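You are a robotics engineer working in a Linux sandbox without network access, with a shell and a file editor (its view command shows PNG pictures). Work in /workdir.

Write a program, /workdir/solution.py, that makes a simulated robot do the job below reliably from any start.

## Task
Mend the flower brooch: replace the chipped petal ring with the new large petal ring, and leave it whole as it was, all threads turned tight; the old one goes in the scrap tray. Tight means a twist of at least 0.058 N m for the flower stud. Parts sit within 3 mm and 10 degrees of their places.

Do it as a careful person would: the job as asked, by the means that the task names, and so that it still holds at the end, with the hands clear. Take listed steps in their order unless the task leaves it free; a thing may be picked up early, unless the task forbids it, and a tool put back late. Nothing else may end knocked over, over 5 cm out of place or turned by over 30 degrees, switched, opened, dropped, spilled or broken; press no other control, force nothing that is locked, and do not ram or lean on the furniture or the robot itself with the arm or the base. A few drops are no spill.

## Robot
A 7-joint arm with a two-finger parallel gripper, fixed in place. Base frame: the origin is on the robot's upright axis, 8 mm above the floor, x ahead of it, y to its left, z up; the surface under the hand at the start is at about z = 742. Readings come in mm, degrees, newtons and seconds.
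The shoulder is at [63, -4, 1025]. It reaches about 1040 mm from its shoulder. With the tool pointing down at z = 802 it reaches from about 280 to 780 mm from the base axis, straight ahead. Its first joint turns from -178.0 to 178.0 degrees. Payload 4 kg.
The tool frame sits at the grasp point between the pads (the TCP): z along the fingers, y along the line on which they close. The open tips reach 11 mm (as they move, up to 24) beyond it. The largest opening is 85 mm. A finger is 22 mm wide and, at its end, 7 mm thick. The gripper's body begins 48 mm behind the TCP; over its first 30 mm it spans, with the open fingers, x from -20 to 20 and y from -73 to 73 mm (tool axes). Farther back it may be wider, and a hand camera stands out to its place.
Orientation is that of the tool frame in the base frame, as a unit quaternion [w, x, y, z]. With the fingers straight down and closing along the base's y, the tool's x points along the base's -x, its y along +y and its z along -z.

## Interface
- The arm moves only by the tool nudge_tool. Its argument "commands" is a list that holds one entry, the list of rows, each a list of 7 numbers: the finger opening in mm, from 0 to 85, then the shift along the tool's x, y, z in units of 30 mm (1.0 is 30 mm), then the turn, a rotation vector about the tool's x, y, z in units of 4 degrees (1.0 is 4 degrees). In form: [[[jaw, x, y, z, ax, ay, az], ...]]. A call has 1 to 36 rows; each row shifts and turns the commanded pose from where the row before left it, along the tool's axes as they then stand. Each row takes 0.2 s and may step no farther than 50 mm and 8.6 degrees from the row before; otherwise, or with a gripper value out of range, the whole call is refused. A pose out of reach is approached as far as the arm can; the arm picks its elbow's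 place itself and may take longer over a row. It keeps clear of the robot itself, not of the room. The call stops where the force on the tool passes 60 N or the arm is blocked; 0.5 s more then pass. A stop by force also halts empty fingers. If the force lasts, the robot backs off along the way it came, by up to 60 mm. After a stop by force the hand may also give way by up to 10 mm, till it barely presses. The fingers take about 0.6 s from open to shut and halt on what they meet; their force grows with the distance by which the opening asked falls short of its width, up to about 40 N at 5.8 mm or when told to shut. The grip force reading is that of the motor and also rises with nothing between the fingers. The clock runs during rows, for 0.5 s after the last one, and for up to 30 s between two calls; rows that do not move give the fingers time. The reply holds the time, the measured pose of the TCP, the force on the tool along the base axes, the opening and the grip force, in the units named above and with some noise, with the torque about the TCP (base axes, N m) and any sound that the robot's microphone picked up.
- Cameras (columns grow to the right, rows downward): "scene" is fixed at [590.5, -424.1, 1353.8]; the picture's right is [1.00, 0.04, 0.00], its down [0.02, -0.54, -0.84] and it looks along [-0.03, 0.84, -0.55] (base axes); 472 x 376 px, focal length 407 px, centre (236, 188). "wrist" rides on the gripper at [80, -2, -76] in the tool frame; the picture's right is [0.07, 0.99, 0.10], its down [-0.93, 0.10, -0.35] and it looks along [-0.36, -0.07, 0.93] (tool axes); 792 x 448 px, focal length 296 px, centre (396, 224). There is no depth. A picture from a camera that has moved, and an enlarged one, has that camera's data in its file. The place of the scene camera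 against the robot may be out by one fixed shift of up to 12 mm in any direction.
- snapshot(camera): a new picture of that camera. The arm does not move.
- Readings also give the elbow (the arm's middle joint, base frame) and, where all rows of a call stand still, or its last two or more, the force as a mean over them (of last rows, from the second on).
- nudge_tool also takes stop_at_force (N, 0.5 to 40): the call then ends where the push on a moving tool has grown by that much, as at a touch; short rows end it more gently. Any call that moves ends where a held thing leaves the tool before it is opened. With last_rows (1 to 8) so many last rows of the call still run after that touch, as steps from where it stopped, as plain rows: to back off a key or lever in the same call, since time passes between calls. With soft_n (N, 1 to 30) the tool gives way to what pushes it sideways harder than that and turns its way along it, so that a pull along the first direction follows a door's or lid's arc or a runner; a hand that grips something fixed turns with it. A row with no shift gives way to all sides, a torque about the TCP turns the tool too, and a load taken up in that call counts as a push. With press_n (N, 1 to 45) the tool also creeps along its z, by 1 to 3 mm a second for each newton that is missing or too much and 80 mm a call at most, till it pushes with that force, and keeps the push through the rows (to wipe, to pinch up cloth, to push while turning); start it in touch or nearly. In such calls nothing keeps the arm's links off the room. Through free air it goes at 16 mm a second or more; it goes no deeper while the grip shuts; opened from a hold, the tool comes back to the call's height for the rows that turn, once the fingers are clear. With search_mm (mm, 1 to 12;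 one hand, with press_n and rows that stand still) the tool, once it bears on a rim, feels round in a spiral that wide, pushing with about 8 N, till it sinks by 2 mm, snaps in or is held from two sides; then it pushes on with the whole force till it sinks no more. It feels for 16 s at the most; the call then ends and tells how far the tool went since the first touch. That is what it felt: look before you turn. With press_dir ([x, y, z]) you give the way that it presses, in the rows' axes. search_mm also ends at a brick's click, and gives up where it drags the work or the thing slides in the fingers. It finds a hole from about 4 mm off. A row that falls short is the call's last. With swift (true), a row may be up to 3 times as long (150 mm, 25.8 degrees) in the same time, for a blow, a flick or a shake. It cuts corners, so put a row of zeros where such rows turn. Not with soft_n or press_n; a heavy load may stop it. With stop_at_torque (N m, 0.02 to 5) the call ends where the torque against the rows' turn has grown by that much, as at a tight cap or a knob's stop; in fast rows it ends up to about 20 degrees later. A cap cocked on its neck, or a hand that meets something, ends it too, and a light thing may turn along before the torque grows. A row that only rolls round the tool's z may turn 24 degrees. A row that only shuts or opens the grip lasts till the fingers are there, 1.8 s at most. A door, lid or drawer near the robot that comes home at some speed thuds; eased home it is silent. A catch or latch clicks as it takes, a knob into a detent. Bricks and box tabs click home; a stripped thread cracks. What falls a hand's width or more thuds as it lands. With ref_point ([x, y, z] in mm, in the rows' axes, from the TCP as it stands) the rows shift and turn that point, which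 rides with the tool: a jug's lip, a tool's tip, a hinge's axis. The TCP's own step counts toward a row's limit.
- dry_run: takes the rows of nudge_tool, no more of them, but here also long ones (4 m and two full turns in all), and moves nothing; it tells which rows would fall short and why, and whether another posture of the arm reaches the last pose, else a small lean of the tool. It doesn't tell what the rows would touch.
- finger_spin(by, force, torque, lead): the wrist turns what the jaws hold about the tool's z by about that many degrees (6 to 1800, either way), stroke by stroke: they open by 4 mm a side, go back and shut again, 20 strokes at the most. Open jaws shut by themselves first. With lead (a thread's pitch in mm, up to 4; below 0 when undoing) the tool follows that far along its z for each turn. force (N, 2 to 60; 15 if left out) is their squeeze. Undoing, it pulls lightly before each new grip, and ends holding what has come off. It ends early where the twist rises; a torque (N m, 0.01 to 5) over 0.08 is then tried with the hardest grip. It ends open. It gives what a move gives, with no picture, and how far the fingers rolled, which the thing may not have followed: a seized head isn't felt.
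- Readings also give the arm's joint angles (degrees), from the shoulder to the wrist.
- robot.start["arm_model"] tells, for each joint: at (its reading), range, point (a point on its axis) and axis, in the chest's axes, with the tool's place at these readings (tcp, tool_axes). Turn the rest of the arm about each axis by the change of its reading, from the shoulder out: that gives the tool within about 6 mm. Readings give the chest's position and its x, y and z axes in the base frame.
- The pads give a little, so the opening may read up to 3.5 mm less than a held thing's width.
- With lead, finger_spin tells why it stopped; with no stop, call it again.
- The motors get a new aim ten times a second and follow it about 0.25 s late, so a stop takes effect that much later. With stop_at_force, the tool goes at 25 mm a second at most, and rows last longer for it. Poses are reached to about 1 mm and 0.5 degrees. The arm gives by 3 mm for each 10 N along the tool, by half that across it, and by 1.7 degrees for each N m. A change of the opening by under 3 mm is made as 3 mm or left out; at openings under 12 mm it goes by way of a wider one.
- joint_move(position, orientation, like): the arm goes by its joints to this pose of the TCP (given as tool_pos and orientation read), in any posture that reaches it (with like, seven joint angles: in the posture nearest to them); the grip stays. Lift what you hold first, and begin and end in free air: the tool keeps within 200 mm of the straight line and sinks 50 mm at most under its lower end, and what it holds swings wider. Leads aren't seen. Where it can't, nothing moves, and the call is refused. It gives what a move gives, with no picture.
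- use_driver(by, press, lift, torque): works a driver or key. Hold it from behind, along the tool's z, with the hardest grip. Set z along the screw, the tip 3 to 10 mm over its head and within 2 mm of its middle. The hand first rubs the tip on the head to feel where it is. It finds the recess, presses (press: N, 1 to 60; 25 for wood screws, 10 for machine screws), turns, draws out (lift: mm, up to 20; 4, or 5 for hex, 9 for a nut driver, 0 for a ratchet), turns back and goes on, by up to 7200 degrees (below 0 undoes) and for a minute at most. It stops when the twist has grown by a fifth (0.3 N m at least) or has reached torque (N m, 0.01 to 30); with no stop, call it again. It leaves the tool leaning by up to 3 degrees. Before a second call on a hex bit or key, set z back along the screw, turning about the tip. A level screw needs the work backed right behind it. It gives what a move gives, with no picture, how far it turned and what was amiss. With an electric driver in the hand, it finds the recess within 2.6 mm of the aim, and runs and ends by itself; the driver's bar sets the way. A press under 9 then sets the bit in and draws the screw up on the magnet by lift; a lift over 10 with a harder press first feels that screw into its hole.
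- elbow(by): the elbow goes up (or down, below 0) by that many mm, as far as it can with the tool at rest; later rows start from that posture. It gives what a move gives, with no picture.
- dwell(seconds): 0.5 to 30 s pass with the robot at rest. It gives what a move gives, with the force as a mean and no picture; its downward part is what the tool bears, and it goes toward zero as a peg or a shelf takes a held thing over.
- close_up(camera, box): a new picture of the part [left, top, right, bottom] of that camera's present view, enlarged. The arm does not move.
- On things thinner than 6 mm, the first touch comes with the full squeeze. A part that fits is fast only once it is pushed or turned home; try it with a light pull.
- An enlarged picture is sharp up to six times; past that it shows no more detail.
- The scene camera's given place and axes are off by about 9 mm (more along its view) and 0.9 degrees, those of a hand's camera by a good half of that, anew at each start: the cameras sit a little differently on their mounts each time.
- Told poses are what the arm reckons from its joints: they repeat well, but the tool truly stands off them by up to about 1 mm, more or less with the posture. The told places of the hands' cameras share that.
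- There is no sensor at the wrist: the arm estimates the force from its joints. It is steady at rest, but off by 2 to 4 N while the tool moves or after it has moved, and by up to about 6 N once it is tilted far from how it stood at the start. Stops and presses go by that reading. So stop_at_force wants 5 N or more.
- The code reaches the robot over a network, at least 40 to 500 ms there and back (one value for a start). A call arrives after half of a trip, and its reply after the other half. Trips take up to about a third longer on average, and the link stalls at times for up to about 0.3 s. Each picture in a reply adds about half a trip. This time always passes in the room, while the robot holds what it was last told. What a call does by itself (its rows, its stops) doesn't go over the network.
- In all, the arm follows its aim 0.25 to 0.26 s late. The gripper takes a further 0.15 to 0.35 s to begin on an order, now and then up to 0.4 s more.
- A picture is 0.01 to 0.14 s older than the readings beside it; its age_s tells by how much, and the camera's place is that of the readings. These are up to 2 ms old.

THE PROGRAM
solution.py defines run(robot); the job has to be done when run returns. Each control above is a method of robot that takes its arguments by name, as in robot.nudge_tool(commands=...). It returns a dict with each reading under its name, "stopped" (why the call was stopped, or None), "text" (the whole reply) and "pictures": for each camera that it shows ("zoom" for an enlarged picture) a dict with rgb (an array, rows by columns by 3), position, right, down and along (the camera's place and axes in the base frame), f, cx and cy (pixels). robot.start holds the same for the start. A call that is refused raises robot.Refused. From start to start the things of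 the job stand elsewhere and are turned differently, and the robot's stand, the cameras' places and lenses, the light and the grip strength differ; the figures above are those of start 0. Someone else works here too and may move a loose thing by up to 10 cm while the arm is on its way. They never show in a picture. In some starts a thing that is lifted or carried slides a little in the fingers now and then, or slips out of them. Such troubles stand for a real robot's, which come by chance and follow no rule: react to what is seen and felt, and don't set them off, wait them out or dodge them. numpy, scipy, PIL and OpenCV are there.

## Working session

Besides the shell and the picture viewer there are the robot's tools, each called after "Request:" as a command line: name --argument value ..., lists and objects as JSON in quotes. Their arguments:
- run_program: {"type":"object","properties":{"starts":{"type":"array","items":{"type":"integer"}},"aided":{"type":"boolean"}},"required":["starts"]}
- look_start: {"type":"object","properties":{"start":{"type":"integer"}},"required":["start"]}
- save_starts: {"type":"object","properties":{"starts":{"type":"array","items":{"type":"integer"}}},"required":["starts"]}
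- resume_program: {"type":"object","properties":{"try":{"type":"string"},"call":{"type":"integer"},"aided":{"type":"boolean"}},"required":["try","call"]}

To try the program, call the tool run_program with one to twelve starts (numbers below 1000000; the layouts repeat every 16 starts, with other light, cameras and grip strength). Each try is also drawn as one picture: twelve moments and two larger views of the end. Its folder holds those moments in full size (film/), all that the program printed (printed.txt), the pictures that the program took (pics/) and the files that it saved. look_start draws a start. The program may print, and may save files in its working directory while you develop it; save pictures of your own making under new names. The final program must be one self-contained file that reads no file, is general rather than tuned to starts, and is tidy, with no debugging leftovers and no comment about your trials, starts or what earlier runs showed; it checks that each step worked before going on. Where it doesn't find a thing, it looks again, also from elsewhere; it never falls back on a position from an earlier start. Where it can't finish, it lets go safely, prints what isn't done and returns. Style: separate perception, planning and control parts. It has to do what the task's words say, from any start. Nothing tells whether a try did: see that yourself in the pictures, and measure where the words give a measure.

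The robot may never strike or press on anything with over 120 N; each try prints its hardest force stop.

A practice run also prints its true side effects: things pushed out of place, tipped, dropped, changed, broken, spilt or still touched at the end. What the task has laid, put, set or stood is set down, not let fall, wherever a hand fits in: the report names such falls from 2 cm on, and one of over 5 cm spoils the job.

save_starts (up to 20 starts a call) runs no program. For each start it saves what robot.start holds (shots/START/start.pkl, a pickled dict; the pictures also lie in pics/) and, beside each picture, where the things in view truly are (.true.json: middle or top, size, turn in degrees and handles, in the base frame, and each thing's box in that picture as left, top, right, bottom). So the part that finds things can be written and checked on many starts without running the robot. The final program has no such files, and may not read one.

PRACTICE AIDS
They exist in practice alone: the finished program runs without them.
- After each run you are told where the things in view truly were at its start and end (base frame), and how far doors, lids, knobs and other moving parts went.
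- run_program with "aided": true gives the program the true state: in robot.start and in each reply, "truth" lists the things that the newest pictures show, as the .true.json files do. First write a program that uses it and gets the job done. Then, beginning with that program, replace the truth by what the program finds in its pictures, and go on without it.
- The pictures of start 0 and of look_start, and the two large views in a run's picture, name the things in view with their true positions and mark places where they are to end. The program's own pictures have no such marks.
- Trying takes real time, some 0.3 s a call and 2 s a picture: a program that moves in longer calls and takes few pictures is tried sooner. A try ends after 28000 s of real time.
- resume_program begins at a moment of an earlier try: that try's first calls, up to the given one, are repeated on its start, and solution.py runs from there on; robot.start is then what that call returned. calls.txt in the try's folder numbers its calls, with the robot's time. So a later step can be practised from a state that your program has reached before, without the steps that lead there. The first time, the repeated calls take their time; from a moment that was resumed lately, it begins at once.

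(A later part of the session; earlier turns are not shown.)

```bash
cd /workdir && cat src/70_plan.py src/80_control.py
```

```text
# --------------------------------------------------------------------------- planning
# The hand points down but for its lean. Its facing is the bearing of its camera's side; its swing
# is that bearing against the arm's own, and so about the angle of the last joint.

SHOULDER = np.array([60.0, 0.0, 1025.0])
WRIST_BEHIND, WRIST_REACH, WRIST_CRAMPED = 310.0, 715.0, 420.0
HOME_SWING, MAX_SWING = -115.0, 160.0
TRAVEL_HEIGHT, LOOKOUT_HEIGHT = 140.0, 250.0
PITCH_RANGE = (-60, 30)     # from camera up to camera down
CAMERA_AND_WRIST = np.array([[[40, -35, -130], [115, 35, -58]], [[-60, -46, -140], [60, 46, -92]],
                             [[-48, -48, -360], [75, 48, -140]]], float)
PAD_HALF_WIDTH, GRIP_LEVEL = 11.0, 4.0


def azimuth(point):
    return bearing(point - SHOULDER)


def hand_pose(point, facing, lean=(0, 0, 0)):
    side = heading(facing)
    return Pose(np.array(point, float), turn(lean) @ np.column_stack([side, np.cross(-UP, side), -UP]))


def pitched_hand(point, facing, pitch):
    return hand_pose(point, facing, pitch * heading(facing + 90))


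def lean_of(hand):
    axis = np.cross(-UP, hand.R[:, 2])
    return unit(axis) * math.degrees(math.atan2(np.linalg.norm(axis), -hand.R[2, 2]))


def swing_of(hand):
    return wrap(bearing(turn(-lean_of(hand)) @ hand.R[:, 0]) - azimuth(hand.p))


def wrist_of(hand):
    return hand.backed(WRIST_BEHIND).p


def overreach(hand):
    return np.linalg.norm(wrist_of(hand) - SHOULDER) - WRIST_REACH


def within_reach(hand, pivot):
    """The hand, tipped about a point toward the robot as far as the arm's length needs."""
    for _ in range(25):
        if overreach(hand) < 0:
            break
        hand = hand.swung(2 * heading(azimuth(pivot) - 90), pivot)
    return hand


def viewpoint(target, z, swing=HOME_SWING, past=50.0):
    """A hand at height z, `past` mm beyond the target, so that its camera is nearly over it."""
    facing = azimuth(target) + swing
    return within_reach(hand_pose(at_height(target - past * heading(facing), z), facing), target)


def lookouts(bench, near):
    """High viewpoints that together show the desk all round the vise, the nearest first."""
    stances = (0, 150), (0, -115), (0, -25), (0, 65), (220, -25), (220, 150), (-220, 150), (-220, -25)
    side = heading(azimuth(bench.vise.p) + 90)
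    hands = [viewpoint(bench.vise.p + aside * side, bench.desk + LOOKOUT_HEIGHT, swing, 0) for aside, swing in stances]
    return sorted(hands, key=lambda hand: round(abs((hand.p - near) @ side) / 50))


def calibration_hand(blossom, height, swing, lean, past):
    hand = viewpoint(blossom, blossom[2] + height, swing, past)
    return within_reach(hand.swung(lean * hand.R[:, 0], blossom), blossom)


CALIBRATION_VIEWS = ((180, 0, 0, 20), (110, 140, 0, 0), (55, 80, 0, 0), (65, 0, -25, 0), (65, 0, 25, 0),
                     (55, -40, 0, 0), (55, -145, 0, 0), (60, HOME_SWING, 0, 65))


def waypoints(start, goal, step, last_joint):
    """Poses along a straight line, turning the way round that the last joint allows."""
    first = last_joint + wrap(swing_of(start) - last_joint)
    roll = wrap(swing_of(goal) - first)
    swings = first, first + roll if abs(roll) < 15 else swing_of(goal)
    ends = [np.r_[hand.p, azimuth(hand.p) + swing, lean_of(hand)] for hand, swing in zip((start, goal), swings)]
    change = ends[1] - ends[0]
    count = max(1, np.linalg.norm(change[:3]) / step, abs(change[3]) / 8 + np.linalg.norm(change[4:]) / 3)
    return [hand_pose(way[:3], way[3], way[4:]) for way in np.linspace(*ends, math.ceil(count) + 1)[1:]]


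def obstacles(bench, part, place):
    """For each thing that the hand must keep off when it holds a part at a place, points on its top."""
    clouds = [bench.vise.apply(bench.size * VISE_TOPS)]
    if level_distance(place.p, bench.vise.p) > 8:
        clouds.append(bench.vise.apply(np.outer(np.arange(65, 100, 5), UP)))
    if bench.tray:
        clouds.append(bench.tray.apply(Frame(TRAY_SIZE[0] - 5, TRAY_SIZE[1] - 5, TRAY_SIZE[2]).points))
    if bench.holder:
        clouds += [bench.holder.apply(Frame(*HOLDER_SIZE).points - 5 * UP), bench.holder.apply(wreath(2, HOLDER_PIN, 4))]
    return clouds + [there.p + wreath(other.radius, other.height / 2, 24) for other, there in bench.places.items()
                     if other is not part and not (bench.at_post(there) and bench.at_post(place))]


def crowding(hand, boxes, clouds):
    """Grows from 0 as the hand comes within a few mm of things, there or on its way down."""
    way = hand, hand.backed(24), hand.backed(24).shifted(30 * UP)
    total = 0.0
    for cloud in clouds:
        points = np.vstack([pose.inverse().apply(cloud) for pose in way])[:, None]
        gap = np.maximum(boxes[:, 0] - points, points - boxes[:, 1]).max(-1).min()
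        total += max(0.0, 6 - gap) ** 2
    return total


def needs_pinch(bench, part, place):
    """A ring that lies on its face offers the pads no hold but the sides of two petals."""
    return part is not STUD and place.tilt > 170 and not bench.at_post(place)


def jaw_openings(bench, part, place):
    """The openings with which to reach round a part and to hold it."""
    if needs_pinch(bench, part, place):
        return part.pinch[0] * bench.size + np.array([6, -3])
    return part.width * bench.size + 13, 0 if part is STUD else part.width * bench.size - 4


def awkwardness(bench, part, place, swing):
    """A rating of hands at a part: low with room all round, within easy reach and near the given swing."""
    clouds, opening = obstacles(bench, part, place), jaw_openings(bench, part, place)[0]
    boxes = np.vstack([CAMERA_AND_WRIST, hand_boxes(opening - 13), hand_boxes(opening)])

    def rate(hand):
        lowest = hand.p[2] + np.min(CAMERA_AND_WRIST * hand.R[2], axis=1).sum(1).min()
        cramp = min(WRIST_CRAMPED, level_distance(hand.p, SHOULDER) - 50) - level_distance(wrist_of(hand), SHOULDER)
        strains = overreach(hand), cramp / 5, bench.desk + 10 - lowest, 10 * (abs(swing_of(hand)) - MAX_SWING)
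        dislike = abs(swing_of(hand) - swing) / 45 + 12 * sum(hand.near(failed, 40, 25) for failed in bench.mishaps)
        return crowding(hand, boxes, clouds) + 5 * np.maximum(strains, 0).sum() + dislike

    return rate


def tip_level(hand, opening):
    """The height of the lowest corner of the finger tips."""
    return hand.apply([0, 0, tip_reach(opening)])[2] - np.abs(hand.R[2, :2]) @ [PAD_HALF_WIDTH, opening / 2]


def grip_on(bench, part, place, roll, pitch):
    """The hand round a part, with its finger tips a little over what the part stands on."""
    width, clearance = part.width * bench.size, 3.3 if part is STUD and bench.at_post(place) else 1.3
    hand = (place @ pitched_hand(GRIP_LEVEL * UP, roll, pitch)).backed(tip_reach(width) - GRIP_LEVEL)
    if bench.at_post(place) and place.tilt > 160:
        return hand
    hand = hand.backed(clearance - part.height * bench.size / 2)
    floor = max(bench.desk, bench.foot(part, place)) + clearance
    return hand.backed(max(0.0, floor - tip_level(hand, width)) / -hand.R[2, 2])


def pinch_on(bench, part, place, roll, pitch):
    """The hand with the far corners of its pads beside two petals of a ring that lies on its face."""
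    width, distance = np.multiply(part.pinch, bench.size)
    corner = place.p + distance * heading(place.yaw + roll) - part.height * bench.size / 2 * UP
    return pitched_hand(corner, place.yaw + roll, pitch) @ upright([PAD_HALF_WIDTH, 0, -tip_reach(width)])


def flaws(bench, part, place, hand, pitch):
    """Grows as a grip is shallow or leans, or leaves too much pitching to stand the part on its foot."""
    depth = tip_reach(part.width * bench.size) - (hand.inverse() @ place).apply(GRIP_LEVEL * UP)[2]
    tilt_left = abs(pitch - np.clip(pitch, *PITCH_RANGE))
    askew = min(0.6 * abs(pitch), 10) + min(max(0, tilt_left + 30 - part.balance) ** 2 / 20, 80)
    return askew + 4 * max(0, 5 - depth) ** 2 + 0.2 * (180 - hand.tilt) + 40 * abs(hand.R[2, 1])


def plan_grasp(bench, part, place, swing=HOME_SWING):
    """Rings are taken across two pairs of petals, the stud by its barrel."""
    if place.tilt < 2.5:
        place = upright(place.p, place.yaw)
    rate, rolls = awkwardness(bench, part, place, swing), range(0, 360, 10) if part is STUD else PETALS + PETAL / 2
    if needs_pinch(bench, part, place):
        hands = [pinch_on(bench, part, place, roll, pitch) for roll in rolls for pitch in (-6, -13, -20)]
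        return min(hands, key=lambda hand: rate(hand) - 0.2 * hand.tilt)
    pitches = [0] if bench.at_post(place) and place.tilt < 20 else range(-180, 180, 10)
    grips = [(grip_on(bench, part, place, roll, pitch), pitch) for roll in rolls for pitch in pitches]
    grips = [(hand, pitch) for hand, pitch in grips if hand.tilt > 134]
    return min(grips, key=lambda grip: rate(grip[0]) + flaws(bench, part, place, *grip))[0]


def close_viewpoint(bench, part, place):
    """A hand just short of where it would take a part that stood there, but higher beside the vise."""
    hand = plan_grasp(bench, part, place if place.tilt < 20 else upright(place.p)).backed(30)
    if not bench.at_post(place) and level_distance(place.p, bench.vise.p) < part.radius + 60:
        hand = hand.backed(max(0.0, bench.desk + 120 - hand.p[2]))
    return within_reach(hand, place.p)


def plan_mounting(bench, part, held):
    """The hand that brings a held part to its seat, and how far over that the part clears the post."""
    seat = bench.seat(part) if held.tilt > 90 else bench.seat(NEW_RING) @ UPSIDE_DOWN.shifted(-2 * UP).rolled(PETAL / 2)
    rolls, swing = (range(0, 360, 10), 90) if part is STUD else (PETALS, HOME_SWING)
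    if part is SMALL_RING and held.tilt > 90 and abs(swing_of(seat @ held.inverse())) < MAX_SWING:
        rolls = [0]
    hand = min((seat.rolled(roll) @ held.inverse() for roll in rolls), key=awkwardness(bench, part, seat, swing))
    return hand, bench.desk + (POST_TOP + part.height / 2) * bench.size - seat.p[2]


def plan_setting_down(bench, part, held, spot):
    """The hand that sets a held part on a spot: so that it ends on its foot or, failing that, as it lay."""
    def unrest(pitch):
        tilt = (pitched_hand(spot, 0, pitch) @ held).tilt
        on_foot = tilt + 3 * max(0, tilt + 15 - part.balance) if tilt < part.balance else math.inf
        return min(on_foot, 2 * abs(tilt - part.upset) + (0 if part is OLD_RING else 200)) + 1.5 * max(0, abs(pitch) - 30)

    place = Pose(spot, (pitched_hand(spot, 0, min(np.arange(*PITCH_RANGE, 0.5), key=unrest)) @ held).R)
    hand = place @ held.inverse()
    hand = hand.shifted((spot[2] - min(bench.foot(part, place), tip_level(hand, part.width * bench.size))) * UP)
    rate = awkwardness(bench, part, place, HOME_SWING)
    return min((hand.swung(angle * UP, spot) for angle in range(0, 360, 10)), key=rate)


def goes_on_post(bench, part, held):
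    """Whether a held part is due on the post, and sits straight enough in the fingers for that.

    A ring that lay on its face goes on the bare post, where the pads can get round it to turn it over.
    """
    if part is not STUD and held.tilt < 35:
        return not any(map(bench.on_post, PARTS))
    straight = held.tilt > 175 and abs(held.p[0]) < 2 if part is STUD else held.tilt > 160
    return straight and next_action(bench) == (part, "mount")


def parking_spot(bench, part, held, points, room):
    """A bare spot near the vise that suits the hand, no nearer to the desk's front edge than need be."""
    def trouble(spot):
        hand = plan_setting_down(bench, part, held, spot)
        return awkwardness(bench, part, hand @ held, HOME_SWING)(hand)

    taken = [(place.p, other.radius) for other, place in bench.places.items()] + [(hand.p, 10) for hand in bench.mishaps]
    room = np.min([room, *(level_distance(points, point) - radius for point, radius in taken)], axis=0)
    distance, reach = level_distance(points, bench.vise.p), level_distance(points, SHOULDER)
    outward = (points - bench.vise.p) @ heading(azimuth(bench.vise.p))
    usable = (room > part.radius + 20) & (distance > 115) & (reach < 685) & ((outward > -40) | (reach > 540))
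    merits = usable * (200 + np.minimum(room, 70) - 0.2 * distance - 0.15 * np.abs(outward - 40))
    spots = [(merit - trouble(points[cell]), points[cell]) for merit, cell in peaks(merits, 10, 20) if merit > 0]
    return upright(best_first(spots)[0][1]) if spots else None


def landing_place(bench, part, place):
    """Where to look first for a part that fell from a place."""
    if level_distance(place.p, bench.vise.p) < 25:
        return upright(bench.seat(part).p, place.yaw)
    return upright(at_height(place.p, bench.desk + part.height / 2), place.yaw)


def sits_right(bench, ring):
    """Whether a ring is in its seat; judged more strictly while it can still be set right with ease."""
    if not bench.on_post(ring):
        return False
    place, seat = bench.places[ring], bench.seat(ring)
    distance, angle = (2.8, 8.5) if any(bench.on_post(part) and part.seat > ring.seat for part in PARTS) else (2.2, 5)
    return np.linalg.norm(place.p - seat.p) < distance and max(place.tilt, abs(wrap(place.yaw - seat.yaw, PETAL))) < angle


def next_action(bench):
    """The part to deal with next and what to do with it; None when the job is done."""
    stack = sorted(filter(bench.on_post, PARTS), key=lambda part: bench.places[part].p[2])
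    if bench.lost:
        return bench.lost, "find"
    for part, place in bench.places.items():
        if part not in stack and place.p[2] > bench.desk + 45:
            return part, "put aside"
    if OLD_RING in stack[:-1]:
        return stack[-1], "put aside"
    if not bench.in_tray(OLD_RING):
        return OLD_RING, "scrap"
    for ring in (SMALL_RING, NEW_RING):
        if ring in bench.places and needs_pinch(bench, ring, bench.places[ring]):
            return (stack[-1], "put aside") if stack else (ring, "mount")
    for ring in (NEW_RING, SMALL_RING):
        if not sits_right(bench, ring):
            return (stack[-1], "put aside") if any(part.seat > ring.seat for part in stack) else (ring, "mount")
    if STUD not in stack or bench.thread == "jammed":
        return STUD, "mount"
    return None if bench.thread == "tight" else (STUD, "tighten")


def things_undone(bench):
    checks = (("the chipped ring is not in the scrap tray", bench.in_tray(OLD_RING)),
              ("the new ring is not in its seat", sits_right(bench, NEW_RING)),
              ("the small ring is not in its seat", sits_right(bench, SMALL_RING)),
              ("the stud is not screwed tight", bench.on_post(STUD) and bench.thread == "tight"))
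    return [fault for fault, done in checks if not done]


# --------------------------------------------------------------------------- control

class Arm:
    """Moves the hand. `aim` is the pose that the robot's commanded pose stands for."""

    def __init__(self, robot):
        self.robot = robot
        self.wait(0.5)
        self.aim, self.jaw = self.pose, min(85.0, self.opening)

    def _read(self, reply):
        w, x, y, z = reply["orientation"]
        self.pose = Pose(np.array(reply["tool_pos"], float), Rotation.from_quat([x, y, z, w]).as_matrix())
        self.opening, self.last_joint = reply["grip_width"], reply["joint angles"][-1]
        return reply["stopped"] or ""

    def _follow(self, poses, **options):
        """Sends one call's rows; tells why it was stopped, and whether it got there."""
        rows = []
        for before, pose in zip([self.aim, *poses], poses):
            step = before.inverse() @ pose
            rows.append([float(v) for v in (self.jaw, *step.p / 30, *turn_vector(step.R) / 4)])
        stopped = self._read(self.robot.nudge_tool(commands=[rows], **options))
        arrived = not stopped and self.pose.near(poses[-1], 5, 2.5)
        self.aim = poses[-1] if arrived else self.pose
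        if "left the tool" in stopped:
            raise Setback("a part slipped from the fingers")
        return stopped, arrived

    def wait(self, seconds):
        self._read(self.robot.dwell(seconds=seconds))

    def unfold(self, goal):
        """Goes to a pose high over the desk, into a posture with the elbow up."""
        x, y, z, w = Rotation.from_matrix(goal.R).as_quat().tolist()
        posture = [azimuth(goal.p), 40, 0, 70, 0, 70, swing_of(goal)]
        self._read(self.robot.joint_move(position=goal.p.tolist(), orientation=[w, x, y, z], like=posture))
        self.aim = self.pose

    def move(self, goal, step=30.0):
        """Goes through free air."""
        for _ in range(8):
            poses = [*waypoints(self.aim, goal, step, self.last_joint), goal]
            stopped, arrived = self._follow(poses[:36])
            if stopped:
                raise Setback(f"the arm was stopped: {stopped}")
            if arrived and len(poses) <= 36:
                return
            step *= 1.0 if arrived else 0.7
        raise Setback("the arm does not reach there")

    def settle(self, goal):
        """Goes to a nearby pose in short stretches, taking out after each what error the arm has."""
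        for pose in [*waypoints(self.aim, goal, 3.5, self.last_joint)[:-1], goal, goal, goal]:
            self.move(pose)
            if pose is goal and level_distance(self.pose.p, goal.p) < 0.5 and self.pose.near(goal, 1.0, 0.6):
                return
            self.aim = pose.nudged(0.5 * np.concatenate(pose.gap_to(self.pose)))

    def feel(self, goal, step=1.0, beyond=0.0):
        """Goes slowly down to a pose, or up to `beyond` mm under it, till something holds the hand up.

        Tells how far over the pose that was. A stop on the way counts only when it repeats itself.
        """
        short = math.inf
        for _ in range(10):
            poses = waypoints(self.aim, goal.shifted(-beyond * UP), step, self.last_joint)
            stopped, _ = self._follow(poses[:36], stop_at_force=5)
            before, short = short, self.pose.p[2] - goal.p[2]
            if (stopped or len(poses) <= 36) and (short < 1.5 or before - short < 0.5):
                break
        return short

    def rise(self, z):
        if self.aim.p[2] < z - 2:
            raised = Pose(at_height(self.aim.p, z), self.aim.R)
            self.move(within_reach(raised, raised.p), 20.0)

    def travel(self, goal, z, step):
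        """Goes to a pose, making its way sideways at height z or higher."""
        if level_distance(self.aim.p, goal.p) > 15 or not self.aim.near(goal, math.inf, 15):
            self.rise(z)
            if goal.p[2] < z - 2:
                over = Pose(at_height(goal.p, z), goal.R)
                self.move(within_reach(over, over.p), step)
        self.move(goal, step)

    def set_jaw(self, opening):
        self.jaw = float(np.clip(opening, 0, 85))
        self._follow([self.aim] * 2)

    def spin(self, **options):
        """Turns what is between the fingers; tells why it stopped."""
        stopped = self._read(self.robot.finger_spin(**options))
        self.aim, self.jaw = self.pose, self.opening
        return stopped

    @property
    def gripping(self):
        return abs(self.opening - self.jaw) > 0.8


class Eyes:
    """Takes pictures. `load` holds a box in the tool frame round what the hand carries."""

    def __init__(self, robot, arm):
        self.robot, self.arm, self.correction = robot, arm, upright([0, 0, 0])
        self.lens = self.wide()

    def _view(self, picture, load):
        return View(picture, self.correction, self.arm.pose, [*hand_boxes(self.arm.opening), *load])

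    def scene(self):
        return View(self.robot.snapshot(camera="scene")["pictures"]["scene"])

    def wide(self, load=()):
        return self._view(self.robot.snapshot(camera="wrist")["pictures"]["wrist"], load)

    def _enlarged(self, box, load=()):
        return self._view(self.robot.close_up(camera="wrist", box=[int(v) for v in box])["pictures"]["zoom"], load)

    def tiles(self):
        """Enlarged pictures that together cover the wide one."""
        height, width = self.lens.rgb.shape[:2]
        for x, y in ((0.3, 0), (0.3, 0.3), (0.3, 0.6), (0, 0), (0, 0.3), (0.6, 0), (0.6, 0.3)):
            yield self._enlarged([x * width, y * height, (x + 0.4) * width, (y + 0.4) * height])

    def zoom(self, point, radius, load=()):
        """An enlarged picture of what lies within `radius` of a point."""
        camera = self.arm.pose @ self.lens.tool.inverse() @ self.lens.told @ self.correction
        pixels = self.lens.project(point + wreath(radius, 0, 8) @ camera.R.T, camera)
        size = np.array(self.lens.rgb.shape[1::-1])
        low = np.clip(pixels.min(0), 0, size - 60)
        return self._enlarged([*low, *np.clip(pixels.max(0), low + 60, size)], load)
```

```bash
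cd /workdir && cat src/90_job.py
```

```text
# --------------------------------------------------------------------------- the job

THREAD_PITCH = 0.7
TIGHT_TORQUE = 0.11
MAX_STEPS, MAX_SETBACKS = 90, 12


class Mender:
    """Does the job step by step, looking before and after each."""

    def __init__(self, robot):
        self.arm = Arm(robot)
        self.eyes = Eyes(robot, self.arm)
        self.bench = None
        self.part = self.held = None    # what the hand holds, and its pose in the tool frame
        self.overviews = []

    # ---- looking

    def go(self, hand):
        self.arm.travel(hand, self.bench.desk + TRAVEL_HEIGHT, 15.0 if self.part else 30.0)

    def load(self):
        if not self.part:
            return []
        half = np.abs(self.held.R[:, 2]) * self.part.height / 2 + np.hypot(*self.held.R[:, :2].T) * self.part.radius
        return [(self.held.p - half - 1, self.held.p + half + 1)]

    def vise_candidates(self):
        """Where the vise may stand: by the scene picture, then from a sweep of the hand."""
        ahead = np.array([620, 0, ROUGH_DESK])
        for direction in (None, 30, 0, 60, -30, -60):
            if direction is not None:
                self.arm.unfold(viewpoint(turn(direction * UP) @ ahead, ROUGH_DESK + 270, 0, 0))
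            feet = vise_feet(self.eyes.scene() if direction is None else self.eyes.wide())
            yield from [foot for foot in feet if level_distance(foot, SHOULDER) < 740][:2]

    def study_brooch(self, place):
        """Looks at the brooch from all sides, which also tells how the wrist camera sits."""
        self.arm.unfold(viewpoint(place, ROUGH_DESK + 260, 0, 20))
        feet = [foot for foot in vise_feet(self.eyes.wide()) if level_distance(foot, place) < 150]
        if not feet:
            raise Setback("this is not the vise")
        middle, views, blossoms = at_height(feet[0], ROUGH_DESK + SMALL_RING.seat), [], []
        for stance in CALIBRATION_VIEWS:
            self.arm.move(calibration_hand(middle, *stance))
            views.append(self.eyes.zoom(middle, 42))
            blossoms.append(find_blossom(views[-1], middle))
            if not blossoms[-1]:
                raise Setback("no brooch is to be seen here")
            numbers, middle = calibrate_roughly(views, blossoms)
            self.eyes.correction = camera_correction(numbers)
        self.eyes.correction, self.bench = calibrate(views, blossoms)

    def find_brooch(self):
        self.arm.set_jaw(85)
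        for place in self.vise_candidates():
            try:
                return self.study_brooch(place)
            except Setback as setback:
                print(f"Looking again: {setback}.")
                self.eyes.correction = upright([0, 0, 0])
                self.arm.rise(ROUGH_DESK + 260)
        raise Setback("the brooch was not found")

    def seek(self, name, find, first=()):
        """What find(view) gives from the first viewpoints or, failing that, from lookouts over the desk."""
        for hand in (*first, *lookouts(self.bench, self.bench.vise.p)):
            self.go(hand)
            found = find(self.eyes.wide(self.load()))
            if found:
                return found
        raise Setback(f"the {name} was not found")

    def look_at_vise(self):
        """Finds the vise from above, and moves what is on its post along with it."""
        bench = self.bench
        for _ in range(3):
            self.go(viewpoint(bench.vise.p, bench.desk + TRAVEL_HEIGHT))
            view = self.eyes.zoom(bench.vise.p + 30 * UP, 66, self.load())
            close = find_vise(view, bench, 25)
            bench.move_vise(close or self.seek("vise", lambda wide: find_vise(wide, bench, 200)))
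            if close:
                return view
        raise Setback("the vise cannot be made out")

    def look_at_tray(self):
        """Finds the tray, till two looks agree."""
        bench = self.bench
        for _ in range(4):
            known = bench.tray
            first = [viewpoint(known.p, bench.desk + TRAVEL_HEIGHT + 20, past=40)] if known else []
            bench.move_tray(self.seek("scrap tray", lambda view: find_box(view, bench, TRAY_SIZE, view.tool.p, 380), first))
            if known and level_distance(known.p, bench.tray.p) < 15:
                return
        raise Setback("the scrap tray cannot be made out")

    def examine(self, part, guess, view, heights=()):
        """Closes in on what a view seems to show, measuring it anew at each height and from close by."""
        bench, views = self.bench, [view]
        for height in (*heights, None):
            guess = measure_at_rest(views[-2:], bench, part, guess)
            if not (guess and could_lie(bench, part, guess)):
                return None
            if part is NEW_RING and not height and not bench.at_post(guess):
                bench.holder = find_box(self.eyes.wide(), bench, HOLDER_SIZE, guess.p, 150) or bench.holder
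            self.arm.jaw = part.width * bench.size + 23
            self.go(viewpoint(guess.p, bench.desk + height) if height else close_viewpoint(bench, part, guess))
            views.append(self.eyes.zoom(guess.p, part.radius + (30 if height else 14)))
        place = measure_at_rest(views[-2:], bench, part, guess)
        if place and part is not STUD:
            place = right_way_up(views[-2:], bench, part, place)
        return place if place and could_lie(bench, part, place) else None

    def look_near(self, part, guess):
        """Looks for a part where it should be."""
        bench = self.bench
        if level_distance(guess.p, bench.vise.p) < 25:
            view, guess = self.look_at_vise(), bench.places[part]
        else:
            self.go(viewpoint(guess.p, bench.desk + TRAVEL_HEIGHT))
            view = self.eyes.zoom(guess.p, part.radius + 45)
        spotted = [pose for _, pose in spot_part(view, bench, part, guess.p, 45)[:2]]
        return next(filter(None, (self.examine(part, pose, view) for pose in (guess, *spotted))), None)

    def hunt(self, part, near):
        """Searches the whole desk for a part."""
        bench, tried = self.bench, []
        for hand in lookouts(bench, near):
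            self.arm.jaw = 85.0
            self.go(hand)
            hits = [(score, pose, tile) for tile in self.eyes.tiles()
                    for score, pose in spot_part(tile, bench, part, tile.on_level(tile.centre, bench.desk), 220)]
            fresh = [hit for hit in best_first(hits) if sum(level_distance(hit[1].p, p) < 15 for p in tried) < 2]
            for _, pose, tile in fresh[:4]:
                tried.append(pose.p)
                place = self.examine(part, pose, tile, (LOOKOUT_HEIGHT, TRAVEL_HEIGHT))
                if place:
                    return place
        raise Setback(f"the {part.name} was not found")

    def locate(self, part):
        """Finds a part and measures how it lies."""
        bench = self.bench
        bench.places[part] = self.look_near(part, bench.places[part]) or self.hunt(part, bench.places[part].p)
        if part is bench.lost:
            bench.lost = None
        return bench.places[part]

    def survey(self):
        """Makes sure of the tray and the new ring before anything is taken apart."""
        bench = self.bench

        def find_tray(view):
            self.overviews.append(view)
            bench.tray = bench.tray or find_box(view, bench, TRAY_SIZE, view.tool.p, 380)
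            return bench.tray and len(self.overviews) > 1

        self.seek("scrap tray", find_tray)
        rings = best_first([hit for view in self.overviews for hit in spot_part(view, bench, NEW_RING, view.tool.p, 380)])
        bench.places[NEW_RING] = rings[0][1] if rings else self.hunt(NEW_RING, bench.vise.p)

    def inspect(self):
        """Looks the finished work over: the old ring in the tray, then the brooch."""
        bench = self.bench
        self.look_at_tray()
        self.locate(OLD_RING)
        views = [self.look_at_vise()]
        self.go(viewpoint(bench.vise.p, bench.desk + TRAVEL_HEIGHT, past=0))
        views.append(self.eyes.zoom(bench.seat(SMALL_RING).p, 42))
        for ring in (NEW_RING, SMALL_RING):
            place = measure_covered_ring(views, bench, ring)
            if not place:
                raise Setback(f"the {ring.name} cannot be made out in the brooch")
            bench.places[ring] = place

    # ---- handling

    def check_hold(self):
        """Measures how the part sits in the fingers now."""
        if not self.arm.gripping:
            raise Setback(f"the {self.part.name} is not in the fingers")
        view = self.eyes.zoom((self.arm.pose @ self.held).p, self.part.radius + 14)
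        held = measure_held(view, self.bench, self.part, self.held)
        if not held:
            raise Setback(f"the {self.part.name} cannot be made out in the fingers")
        self.held = held

    def reach_round(self, part, swing=HOME_SWING):
        """Brings the open fingers round a part; for a pinch, their tips go right down to what it lies on."""
        bench, place = self.bench, self.bench.places[part]
        hand = plan_grasp(bench, part, place, swing)
        self.arm.jaw = jaw_openings(bench, part, place)[0]
        self.go(hand.backed(24))
        height, step, beyond = (10, 1.0, 5) if needs_pinch(bench, part, place) else (16, 2.0, 0)
        self.arm.settle(hand.backed(height))
        if self.arm.feel(hand, step, beyond) > 3:
            raise Setback(f"something is in the way at the {part.name}")

    def take_up(self, part):
        """Shuts the fingers on the part between them and lifts it."""
        place = self.bench.places.pop(part)
        self.part, self.held = part, self.arm.pose.inverse() @ place
        self.arm.set_jaw(jaw_openings(self.bench, part, place)[1])
        self.arm.move(self.arm.aim.shifted(32 * UP) if self.bench.at_post(place) else self.arm.aim.backed(32), 3.0)
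        self.check_hold()

    def release(self):
        """Opens the fingers, draws back and sees how the part lies."""
        part, place = self.part, self.arm.pose @ self.held
        self.bench.places[part], self.part = place, None
        self.arm.set_jaw(jaw_openings(self.bench, part, place)[0])
        self.arm.move(self.arm.aim.backed(28), 8.0)
        seen = place.tilt < 10 and measure_part([self.eyes.zoom(place.p, part.radius + 14)], self.bench, part, place)
        self.bench.places[part] = seen if seen and seen.near(place, 4, 10) else self.locate(part)

    def set_down(self, spot):
        bench, part = self.bench, self.part
        self.go(plan_setting_down(bench, part, self.held, spot).shifted(30 * UP))
        self.check_hold()
        hand = plan_setting_down(bench, part, self.held, spot)
        self.go(hand.shifted(25 * UP))
        if self.arm.feel(hand.shifted(6 * UP), 4.0) > 3 or abs(self.arm.feel(hand, beyond=6)) > 5:
            self.overviews.clear()
            raise Setback(f"the {part.name} finds no rest there")
        self.release()

    def put_aside(self):
        def spot_in(*views):
            self.overviews += views
            return parking_spot(self.bench, self.part, self.held, *free_desk(self.overviews, self.bench.vise))

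        spot = spot_in() if self.overviews else None
        self.set_down((spot or self.seek("bare desk", spot_in)).p)

    def scrap(self):
        self.look_at_tray()
        self.set_down(self.bench.tray.p + TRAY_FLOOR * UP)

    def mount(self):
        """Threads the held part on the post. The stud comes to rest on the post's tip."""
        part, bench = self.part, self.bench
        self.look_at_vise()
        hand, clear = plan_mounting(bench, part, self.held)
        self.go(hand.shifted((clear + 18) * UP))
        if not still_there(self.eyes.zoom(bench.vise.p + 30 * UP, 66, self.load()), bench):
            raise Setback("the vise has moved")
        self.check_hold()
        if not goes_on_post(bench, part, self.held):
            return
        hand, clear = plan_mounting(bench, part, self.held)
        self.go(hand.shifted((clear + 12) * UP))
        self.arm.settle(hand.shifted((clear + 2) * UP))
        short = self.arm.feel(hand.shifted((clear - 2) * UP) if part is STUD else hand, beyond=5)
        if not -3.5 < short < (3 if part is STUD else clear - 6):
            raise Setback(f"the {part.name} did not go on the post")
        if part is STUD:
            self.start_thread()
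        else:
            self.release()

    def spin(self, **options):
        """Turns the stud between the fingers and lifts it if it comes off; gives the reason for the stop."""
        bench, start = self.bench, self.arm.pose
        stopped = self.arm.spin(**options)
        bench.places[STUD] = bench.places[STUD].shifted((self.arm.pose.p[2] - start.p[2]) * UP)
        if self.arm.opening < STUD.width * bench.size + 2:
            self.take_up(STUD)
        else:
            self.arm.move(self.arm.aim.backed(28), 8.0)
        return stopped

    def unscrew(self):
        self.reach_round(STUD, -90)
        if self.bench.thread == "tight":
            self.bench.thread = "loose"
        self.spin(by=-1800, lead=-THREAD_PITCH, force=25)

    def start_thread(self):
        self.bench.places[STUD], self.bench.thread, self.part = self.arm.pose @ self.held, "loose", None
        self.spin(by=200, lead=THREAD_PITCH, force=15, torque=TIGHT_TORQUE)

    def tighten(self):
        """Screws the stud down. A twist that rises before the stud is home means a crossed thread."""
        self.reach_round(STUD, 90)
        if "twist" in self.spin(by=1800, lead=THREAD_PITCH, force=15, torque=TIGHT_TORQUE):
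            proud = self.locate(STUD).p[2] - self.bench.seat(STUD).p[2]
            self.bench.thread = "tight" if proud < 1.8 else "jammed"

    # ---- the order of the work

    def step(self, part, action):
        """Does the next piece of an action."""
        bench = self.bench
        if not self.part:
            self.locate(part)
            if next_action(bench) != (part, action):
                return
            if action == "tighten":
                self.tighten()
            elif part is STUD and bench.on_post(STUD):
                self.unscrew()
            else:
                self.reach_round(part)
                self.take_up(part)
        elif self.part is OLD_RING:
            self.scrap()
        elif goes_on_post(bench, self.part, self.held):
            self.mount()
        else:
            self.put_aside()

    def recover(self):
        """After a setback: notes where a part was lost, and gets the hand clear."""
        self.arm.wait(2.0)
        self.bench.mishaps.append(self.arm.pose)
        if self.part and not self.arm.gripping:
            self.bench.places[self.part] = landing_place(self.bench, self.part, self.arm.pose @ self.held)
            self.bench.lost, self.part = self.part, None
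        self.arm.rise(self.bench.desk + TRAVEL_HEIGHT)

    def mend(self):
        setbacks, upset = 0, False
        for _ in range(MAX_STEPS):
            try:
                if upset:
                    upset = False
                    self.recover()
                todo = next_action(self.bench)
                if todo:
                    self.step(*todo)
                    continue
                self.inspect()
                if not next_action(self.bench):
                    return
            except Setback as setback:
                setbacks, upset = setbacks + 1, True
                if setbacks > MAX_SETBACKS:
                    raise
                print(f"Trying again: {setback}.")
        raise Setback("the work makes no headway")

    def leave(self):
        """Sets down what the hand still holds, and lifts the hand clear."""
        desk = self.bench.desk if self.bench else ROUGH_DESK
        if self.part and self.arm.gripping:
            try:
                self.put_aside()
            except Setback:
                self.arm.feel(Pose(at_height(self.arm.aim.p, desk), self.arm.aim.R), 3.0)
                self.arm.set_jaw(self.arm.opening + 13)
        self.arm.rise(desk + LOOKOUT_HEIGHT)


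def run(robot):
    mender = Mender(robot)
    try:
        mender.find_brooch()
        mender.survey()
        mender.mend()
        print("The brooch is mended and the chipped ring is in the scrap tray.")
    except (Setback, robot.Refused) as reason:
        faults = things_undone(mender.bench) if mender.bench else ["the brooch is as it was"]
        print(f"Stopped, as {reason}. Not done: {'; '.join(faults) or 'the last check'}.")
    try:
        mender.leave()
    except (Setback, robot.Refused) as reason:
        print(f"The hand is not clear: {reason}.")
```

```bash
cd /workdir && cat dev/harness.py dev/x8.py dev/x4.py dev/fl.sh dev/lg.sh dev/ed.py; ls dev runs | head -100
```

```text
# ======== development harness (not part of the final program)
import pickle as _pk, time as _time, traceback as _tb
np.set_printoptions(precision=1, suppress=True, linewidth=220)
_S = dict(truth={}, call=0, t=0, views=[], m=None, last=None, real={})
_NAMES = {"new petal ring": "large petal ring"}

def _log(*a):
    with open('log.txt', 'a') as o: _print(f"[{_S['call']} {_S['t']:.0f}s]", *a, file=o)

_print = print
def print(*a, **k):
    _print(*a, **k)
    if 'file' not in k: _log('>>', *a)

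class _Robot:
    def __init__(self, robot):
        self._r, self.Refused, self.start = robot, robot.Refused, robot.start
        for x in robot.start.get('truth') or []: _S['truth'][x['name']] = x
    def __getattr__(self, name):
        f = getattr(self._r, name)
        def call(**kw):
            t0 = _time.time(); r = f(**kw); _S['real'][name] = round(_S['real'].get(name, 0) + _time.time() - t0, 1); _S['call'] += 1; _S['t'] = r.get('time', _S['t'])
            for x in r.get('truth') or []: _S['truth'][x['name']] = x
            if 'tool_pos' in r: _S['last'] = r
            extra = [l for l in r['text'].split('\n') if 'sound' in l.lower() or 'short' in l.lower()]
            with open('trace.txt', 'a') as o:
                print(_S['call'], name, {k: (v if k != 'commands' else (len(v[0]), v[0][0][0])) for k, v in kw.items()}, [r.get(k) for k in ('time', 'tool_pos', 'ft_force', 'torque', 'grip_width', 'gripper_force', 'joint angles', 'stopped')], extra, file=o)
            if name == 'finger_spin':
                _log('spin', kw, r.get('fingers rolled'), r.get('strokes'), r['stopped'], r['grip_width'], extra)
            elif extra or (r.get('stopped') and 'stop_at_force' not in kw):
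                _log('   !', name, r.get('stopped'), extra)
            return r
        return call

def _true(name, pose, period=45):
    t = _S['truth'].get(_NAMES.get(name, name))
    if not t or 'centre' not in t: return ''
    if pose is None: return f"TRUE {t['centre']} yaw {t['yaw']} tilt {t['tilt']}"
    return f"ERR {pose.p - t['centre']} yaw {wrap(pose.yaw - t['yaw'], period):.1f} (true yaw {t['yaw']} tilt {t['tilt']})"

def _fmt(p): return 'None' if p is None else f"{p.p} yaw {p.yaw:.1f} tilt {p.tilt:.1f}"

def _wrap(name, after):
    f = globals()[name]
    def g(*a, **k):
        t0 = _time.time(); r = f(*a, **k)
        try: after(r, *a, **k)
        except Exception: _tb.print_exc()
        return r
    globals()[name] = g

def _plain(p): return None if p is None else (p.p, p.R)
def _case(kind, views, bench, **k):
    d = dict(kind=kind, views=[v.n for v in views], size=bench.size, vise=_plain(bench.vise), tray=_plain(bench.tray), holder=_plain(bench.holder), places={p.name: _plain(q) for p, q in bench.places.items()}, truth=dict(_S['truth']), **k)
    with open('cases.pkl', 'ab') as o: _pk.dump(d, o)

def _a_measure(r, views, bench, part, guess, *a, **k):
    _case('measure', views, bench, part=part.name, guess=_plain(guess), result=_plain(r))
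    m = _S['m']; held = ''
    if r and m.part is part:
        h = UPSIDE_DOWN @ r; sc = [round(float(likeness(views[0], bench, part, r)), 2)]; r = m.arm.pose @ h; held = f"HELD {h.p} tilt {180 - h.tilt:.1f} w {m.arm.opening}"
    _log('  meas', part.name.split()[0], [v.n for v in views], _fmt(r), r and (sc if held else [round(float(likeness(v, bench, part, r)), 2) for v in views]), held, _true(part.name, r))
def _a_spot(r, view, bench, part, near, radius, *a, **k):
    _case('spot', [view], bench, part=part.name, near=near, radius=radius)
    if radius > 300 or (radius > 60 and r) or (radius < 60 and len(r) != 1 and not bench.on_post(part)): _log('  spot', part.name.split()[0], view.n, radius, [f'{s:.2f} {p.p} {p.tilt:.0f}' for s, p in r], _true(part.name, None))
def _a_vise(r, view, bench, radius):
    _case('vise', [view], bench, radius=radius, result=_plain(r))
    if not r or not r.near(bench.vise, 0.6, 0.5): _log('  vise', view.n, r and np.r_[r.p - bench.vise.p, r.yaw - bench.vise.yaw], _true('brooch vise', r, 360))
def _a_box(r, view, bench, sides, near, radius):
    _case('box', [view], bench, sides=sides, near=near, radius=radius, result=_plain(r))
    name = 'scrap tray' if sides == TRAY_SIZE else 'petal holder'
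    if r or sides == TRAY_SIZE: _log('  box', name, view.n, _fmt(r), _true(name, r, 90))
_wrap('measure_part', _a_measure); _wrap('spot_part', _a_spot); _wrap('find_vise', _a_vise); _wrap('find_box', _a_box)
_wrap('calibrate', lambda r, *a: _log('cal', r[0].p, 'size %.3f' % r[1].size, _fmt(r[1].vise), _true('brooch vise', r[1].vise.shifted(43.5 * r[1].size * UP), 360)))
_wrap('free_desk', lambda r, views, vise: _case('free', views, _S['m'].bench))

def _method(name, show=False):
    f = getattr(Mender, name, None)
    if f is None: return
    def g(self, *a, **k):
        _S['m'] = self
        if not show: _log(name.upper(), *[getattr(x, 'name', x) for x in a if not isinstance(x, Pose)])
        r = f(self, *a, **k)
        if show: _log(' ', name, '->', np.round(r, 1), 'F', _S['last']['ft_force'])
        return r
    setattr(Mender, name, g)
for _n in ('find_brooch', 'take_up', 'set_down', 'mount', 'unscrew', 'tighten', 'recover', 'inspect', 'hunt', 'leave'): _method(_n)


_feel0 = Arm.feel
def _feel(self, goal, step=1.0, beyond=0.0):
    n = _S['call']; r = _feel0(self, goal, step, beyond)
    if beyond or r > 1 or _S['call'] - n > 1: _log('  feel', beyond, '->', round(r, 1), 'calls', _S['call'] - n, 'F', _S['last']['ft_force'])
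    return r
Arm.feel = _feel
_wrap('still_there', lambda r, view, bench: _log('  still', view.n, round(agreement(view, Model(VISE_SHAPE[:1], bench.size, (*VISE_SHAPE[1:], *BLOSSOM_COVER)), bench.vise), 2)))
def _a_rest(r, views, bench, part, g):
    if part is STUD and bench.at_post(g):
        _case('rest', views, bench, part=part.name, guess=_plain(g), result=_plain(r))
        _log('  onpost', [v.n for v in views], r and r.p - bench.seat(STUD).p, r and np.array([likeness(v, bench, part, r) for v in views]).round(2).tolist(), _true('flower stud', r))
_wrap('measure_at_rest', _a_rest)
_wrap('measure_covered_ring', lambda r, views, bench, ring: _log('  covered', ring.name, [v.n for v in views], r and np.r_[r.p - bench.seat(ring).p, wrap(r.yaw - bench.vise.yaw, 45), r.tilt], r and [round(agreement(v, Model(ring.shape, bench.size, STUD_COVER if ring is SMALL_RING else SMALL_RING_COVER), r), 2) for v in views], _true(ring.name, r)))

_wrap('right_way_up', lambda r, views, bench, ring, pose: r is not pose and _log('  TWIN', _fmt(r), round(likeness(views[-1], bench, ring, r), 2)))
_view0 = Eyes._view
def _view(self, picture, load):
    v = _view0(self, picture, load); v.n = _S['call']
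    d = dict(picture); d['rgb'] = cv2.imencode('.png', v.rgb)[1]
    _pk.dump(dict(pic=d, corr=_plain(self.correction), tool=_plain(v.tool), blinds=v.blinds, truth=dict(_S['truth'])), open('v%04d.pkl' % v.n, 'wb'))
    return v
Eyes._view = _view
View.n = -1

_run = run
def run(robot):
    t0 = _time.time(); c0 = _time.process_time()
    try: _run(_Robot(robot))
    finally: _log('END real %.0f cpu %.0f' % (_time.time() - t0, _time.process_time() - c0), _S['real'])


def _which(robot):
    return int(np.argmin(np.linalg.norm(np.array([[380.6, 318.7], [337.5, 312.3], [459.8, 8.9], [541.8, 41.2], [415.9, 280.9], [444.4, 51.2], [462.7, -63.0], [335.0, 314.3], [281.7, 323.8], [252.4, 383.8], [532.7, -108.6], [411.8, -100.5], [343.9, 308.8], [430.6, -63.0], [474.3, 264.1], [406.1, 318.7]]) - robot.start['tool_pos'][:2], axis=1)))

def _tr(m, tag, *names):
    _log('TRUTH', tag, [(k.split()[0], _S['truth'][k]['centre'], _S['truth'][k]['tilt']) for k in names])

def _drop(m, goal, frac):
    """opens the jaw in mid-carry"""
    a = m.arm; poses = waypoints(a.aim, goal, 15.0, a.last_joint)[:30]; k = int(frac * len(poses)); poses = poses[:k + 4]; rows = []
    for i, (before, pose) in enumerate(zip([a.aim, *poses], poses)):
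        step = before.inverse() @ pose
        rows.append([float(v) for v in (a.jaw if i < k else a.opening + 8, *step.p / 30, *turn_vector(step.R) / 4)])
    a._read(a.robot.nudge_tool(commands=[rows])); a.aim = a.pose; a.set_jaw(a.jaw); _log('DROPPED', m.part.name, a.pose.p)

def _upright_again(m, part, tries=4):
    for k in range(tries):
        try:
            p = m.locate(part)
            if p.tilt < 10 and level_distance(p.p, m.bench.vise.p) > 80: _log('UPRIGHT after', k); return True
            m.reach_round(part); m.take_up(part); m.put_aside()
        except Setback as s:
            _log('SETBACK', s); m.recover()
            if 'not found' in str(s): return False
            if m.part:
                try: m.leave()
                except Setback: return False
                if m.part: m.bench.places[part] = m.arm.pose @ m.held; m.part = None
    return False

class _Done(Exception): pass

def _flip(m, part):
    a, b = m.arm, m.bench
    if not b.on_post(part):
        seat = part.seat; part.seat = 67.6 if part is SMALL_RING else seat; g = globals(); f = g['goes_on_post']; g['goes_on_post'] = lambda *a: True
        try: m.locate(part); m.reach_round(part); m.take_up(part); m.mount()
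        finally: part.seat = seat; g['goes_on_post'] = f
    place = m.locate(part); place = upright(place.p, place.yaw)
    hand = min(((place @ pitched_hand(2.5 * UP, r, 44)).backed(tip_reach(part.width) - 5) for r in PETALS + 22.5), key=awkwardness(b, part, place, HOME_SWING))
    a.jaw = jaw_openings(b, part, place)[0]; m.go(hand.backed(24)); a.feel(hand, 2.0); m.take_up(part)
    held = pitched_hand([0, 0, 0], 0, -140).backed(14).inverse()
    spot = parking_spot(b, NEW_RING, held, *free_desk(m.overviews, b.vise)).p
    h = plan_setting_down(b, NEW_RING, held, spot); h = h.swung(24 * h.R[:, 1] * np.sign(np.cross(-UP, h.R[:, 2]) @ h.R[:, 1]), h.p); h = Pose(at_height(h.p, b.desk + 58), h.R)
    h = min((h.swung(k * UP, spot) for k in range(0, 360, 10)), key=awkwardness(b, part, upright(spot), HOME_SWING))
    m.go(h); _log('FLIP at tilt', (h @ m.held).tilt); m.release(); _log('FLIPPED', part.name, b.places[part].tilt)

def run(robot):
    n = _which(robot); part = SMALL_RING
    m = Mender(_Robot(robot)); m.find_brooch(); m.survey(); b = m.bench; step0 = m.step; st = dict(done=0)
    def step(p, action):
        if (p, action) == (NEW_RING, 'mount') and st['done'] < 3 and not m.part:
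            st['done'] += 1; _flip(m, part)
            if b.places[part].tilt > 150: st['done'] = 9
            return
        if (p, action) == (STUD, 'mount') and not m.part: raise _Done
        return step0(p, action)
    m.step = step
    try: m.mend()
    except _Done: print('DONE')
    except Setback as s: print('FAILED', s)
    except Exception: print(_tb.format_exc()[-700:][:500])
    m.leave()

def run(robot):
    n = _which(robot); rng = np.random.default_rng(n)
    m = Mender(_Robot(robot)); m.find_brooch(); m.survey(); a = m.arm; b = m.bench
    if n % 2 == 0:
        part = NEW_RING
    else:
        part = STUD
        while not m.part: m.step(STUD, 'put aside')
    for k in range(3):
        if not m.part:
            m.locate(part); m.reach_round(part); m.take_up(part)
        spot = parking_spot(b, part, *free_desk(m.overviews, b.vise)).p
        if k == 1 and part is NEW_RING:
            h = pitched_hand(spot + 60 * UP, azimuth(spot), -60); m.go(h); a.set_jaw(70); a.set_jaw(40)
        else:
            m.go(viewpoint(b.vise.p, b.desk + 140, past=0))
            _drop(m, viewpoint(spot, b.desk + 140, past=0), rng.uniform(0.3, 0.7))
        m.recover()
        if not _upright_again(m, part): break
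    a.rise(b.desk + 250)
sh /workdir/dev/lg.sh $1 "$2" 140 | grep -v "vise\|still\|meas [a-z]* \[[0-9]*\] .*[0-9]\] ERR" | sed -E 's/ yaw -?[0-9.]+ \(/(/' | head -$3
# compact log: lg.sh run [from-pattern]
sed -n "/${2:-.}/,\$p" /workdir/runs/$1/log.txt | sed -E 's/ [0-9]+s\]/]/; s/  +/ /g; s/ yaw -?[0-9.]+ tilt/ t/; s/\(true yaw [-0-9.]+ tilt/(t/; s/petal //; s/\[ /[/g; s/ \]/]/g' | cut -c1-${3:-170}

def sub(p,*pairs):
    p='/workdir/'+p; s=open(p).read()
    for a,b in pairs:
        assert s.count(a)==1,(p,a,s.count(a))
        s=s.replace(a,b)
    open(p,'w').write(s)
def between(p,a,b,new):
    p='/workdir/'+p; s=open(p).read(); i=s.index(a); j=s.index(b,i+1) if b else len(s); open(p,'w').write(s[:i]+new+s[j:])
dev:
base.py
build.sh
cal.pkl
d1.py
ed.py
f1.py
f2.py
f3.py
f4.py
f5.py
f6.py
fl.sh
free.py
harness.py
last.sh
lg.sh
lib.py
margins.py
mont.py
pk.py
r1000.py
r8.py
sh.py
shapefit.py
state.py
studs.pkl
t1.py
t10.py
t11.py
t12.py
t13.py
t14.py
t15.py
t16.py
t17.py
t18.py
t19.py
t2.py
t20.py
t21.py
t22.py
t23.py
t24.py
t25.py
t3.py
t4.py
t5.py
t6.py
t7.py
t8.py
t9.py
tr.py
vw.py
x1.pkl
x1.py
x2.pkl
x2.py
x3.pkl
x3.py
x4.py
x5.py
x6.py
x7.py
x8.py

runs:
002_start0
003_start0
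004_start0
005_start0
006_start0
007_start0
007_start1
007_start10
007_start11
007_start2
007_start3
007_start4
007_start5
007_start6
007_start7
007_start8
007_start9
008_start1
008_start4
009_start4
010_start0
010_start1
010_start2
010_start3
010_start5
010_start6
010_start7
010_start8
011_start5
012_start4
012_start7
012_start9
013_start0
```

```bash
cd /workdir && sh dev/fl.sh 037_start10 'FLIPPED' 60; cat dev/lib.py
```

```text
[195] FLIPPED small ring 179.69500975842723
[201] meas small [198, 201] [677.9 237.8 758.8] t 179.7 [0.95, 0.95] ERR [-0.1 -0.2 1.8](t 180)
[210] feel 5 -> -2.1 calls 1 F [-1.6, -1.0, 1.6]
[210] TAKE_UP small ring
[213] meas small [213] [677.7 242. 789.1] t 179.0 [0.89] HELD [-23.2 -0.4 19.2] tilt 173.2 w 20.0 ERR [0.7 1. 0.1](t 180)
[213] MOUNT
[220] meas small [220] [556.8 323.8 862.3] t 179.2 [0.83] HELD [-23.9 -0.4 19.4] tilt 172.6 w 20.0 ERR [-0.2 -1.2 -0.7](t 179)
[225] >> Trying again: a part slipped from the fingers.
[225] RECOVER
[232] meas small [229, 232] [557.4 323.8 821.1] t 179.3 [0.93, 0.85] ERR [0.4 -0.2 0.1](t 180)
[238] meas small [235, 238] [557.4 323.5 821.2] t 179.9 [0.92, 0.9] ERR [0.4 -0.5 0.2](t 180)
[245] TAKE_UP small ring
[248] meas small [248] None None TRUE [555.0, 325.0, 851.0] t 178
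[248] >> Trying again: the small ring cannot be made out in the fingers.
[248] RECOVER
[250] SET_DOWN [677.4 289.5 753.6]
[253] meas small [253] [678.7 291.2 797.2] t 80.6 [0.76] HELD [-4.4 0.6 20.2] tilt 140.4 w 34.0 ERR [-0.3 0.2 -1.8](t 77)
[256] feel 6 -> -2.6 calls 1 F [-1.4, 1.8, 5.0]
[265] meas small [262, 265] [677.4 272.5 757.4] t 0.3 [0.94, 0.95] ERR [0.4 -0.5 0.4](t 0)
[269] box holder 269 [622.7 156.9 753.6] t 0.0 ERR [0.7 -1.1 -8.4](t 0)
[272] meas new [268, 272] [646.3 135.6 769.9] t 0.2 [0.85, 0.87] ERR [0.3 -0.4 0.9](t 0)
[277] TAKE_UP new ring
[280] meas new [280] [646.2 135.6 801.2] t 0.7 [0.87] HELD [0.1 0.2 17.5] tilt 0.8 w 50.0 ERR [0.2 -0.4 0.2](t 1)
[280] MOUNT
[287] meas new [287] [556.9 323.7 863.9] t 0.8 [0.8] HELD [0.3 -0. 17.1] tilt 1.3 w 50.0 ERR [-0.1 -0.3 0.9](t 0)
[294] feel 5 -> -0.1 calls 1 F [-0.9, 0.6, 1.5]
[303] meas small [300, 303] [677.6 272.9 756.8] t 0.3 [0.94, 0.94] ERR [0.6 -0.1 -0.2](t 0)
[308] TAKE_UP small ring
[311] meas small [311] [678. 273.1 789.1] t 0.5 [0.89] HELD [0.7 -0.3 21.] tilt 0.9 w 34.0 ERR [0. 0.1 0.1](t 0)
[311] MOUNT
[318] meas small [318] [556.4 324.9 862.2] t 0.3 [0.89] HELD [0.2 -0.2 20.7] tilt 1.1 w 34.0 ERR [0.4 0.9 -0.8](t 1)
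[323] feel 5 -> -0.3 calls 1 F [-0.6, 1.0, 1.5]
[326] >> DONE
[326] LEAVE
import sys,glob,pickle,json,time
from PIL import Image
exec(''.join(open(f).read() for f in sorted(glob.glob('/workdir/src/*.py'))))
np.set_printoptions(precision=2,suppress=True,linewidth=200)
def load(f,corr=None):
    d=pickle.load(open(f,'rb')); v=View(d['pic'],corr,Pose(d['p'],d['R']),hand_boxes(d['w'])); v.truth=d['truth']; v.name=f; return v
def overlay(v,items,size=400,margin=1.4):
    uv=np.vstack([v.project(p.apply(m.contour(v,p)[0])) for m,p in items]); c=(uv.max(0)+uv.min(0))/2; k=size/margin/np.ptp(uv,axis=0).max()
    A=np.array([[k,0,size/2-k*c[0]],[0,k,size/2-k*c[1]]]); im=cv2.warpAffine(v.rgb,A,(size,size),flags=cv2.INTER_CUBIC)
    for u in uv: cv2.circle(im,tuple(np.round((A@[*u,1])*16).astype(int)),20,(0,255,255),-1,cv2.LINE_AA,4)
    return im
def sheet(ims,nc,name='/workdir/pics/m.png'):
    ims=list(ims)
    while len(ims)%nc: ims.append(ims[0]*0)
    cv2.imwrite(name,np.vstack([np.hstack(ims[i:i+nc]) for i in range(0,len(ims),nc)])[...,::-1])
PN={p.name:p for p in PARTS}
def _P(x): return None if x is None else Pose(*x)
def getview(run,n):
    d=pickle.load(open(f'/workdir/runs/{run}/v{n:04d}.pkl','rb')); pic=dict(d['pic']); pic['rgb']=cv2.imdecode(pic['rgb'],1)
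    v=View(pic,_P(d['corr']),_P(d['tool']),d['blinds']); v.truth=d['truth']; v.n=n; v.run=run; return v
def cases(run,kind=None):
    with open(f'/workdir/runs/{run}/cases.pkl','rb') as f:
        while True:
            try: d=pickle.load(f)
            except EOFError: return
            if kind and d['kind']!=kind: continue
            d['bench']=Bench(d['size'],_P(d['vise']),_P(d['tray']),_P(d['holder']),{PN[k]:_P(v) for k,v in d['places'].items()})
            for k in('guess','result'):
                if k in d: d[k]=_P(d[k])
            if 'part' in d: d['part']=PN[d['part']]
            d['run']=run
            yield d
def runs(pat): return sorted(p.split('/')[-2] for p in glob.glob(f'/workdir/runs/{pat}/cases.pkl'))
def crop(v,p,mm,px=160,tag=''):
    u=v.project(np.array(p,float)); k=px/(v.pixels_per_mm(np.array(p,float))*mm)
    im=cv2.warpAffine(v.rgb,np.array([[k,0,px/2-k*u[0]],[0,k,px/2-k*u[1]]]),(px,px),flags=cv2.INTER_CUBIC); cv2.putText(im,tag,(2,11),0,.4,(0,255,255)); return im
```

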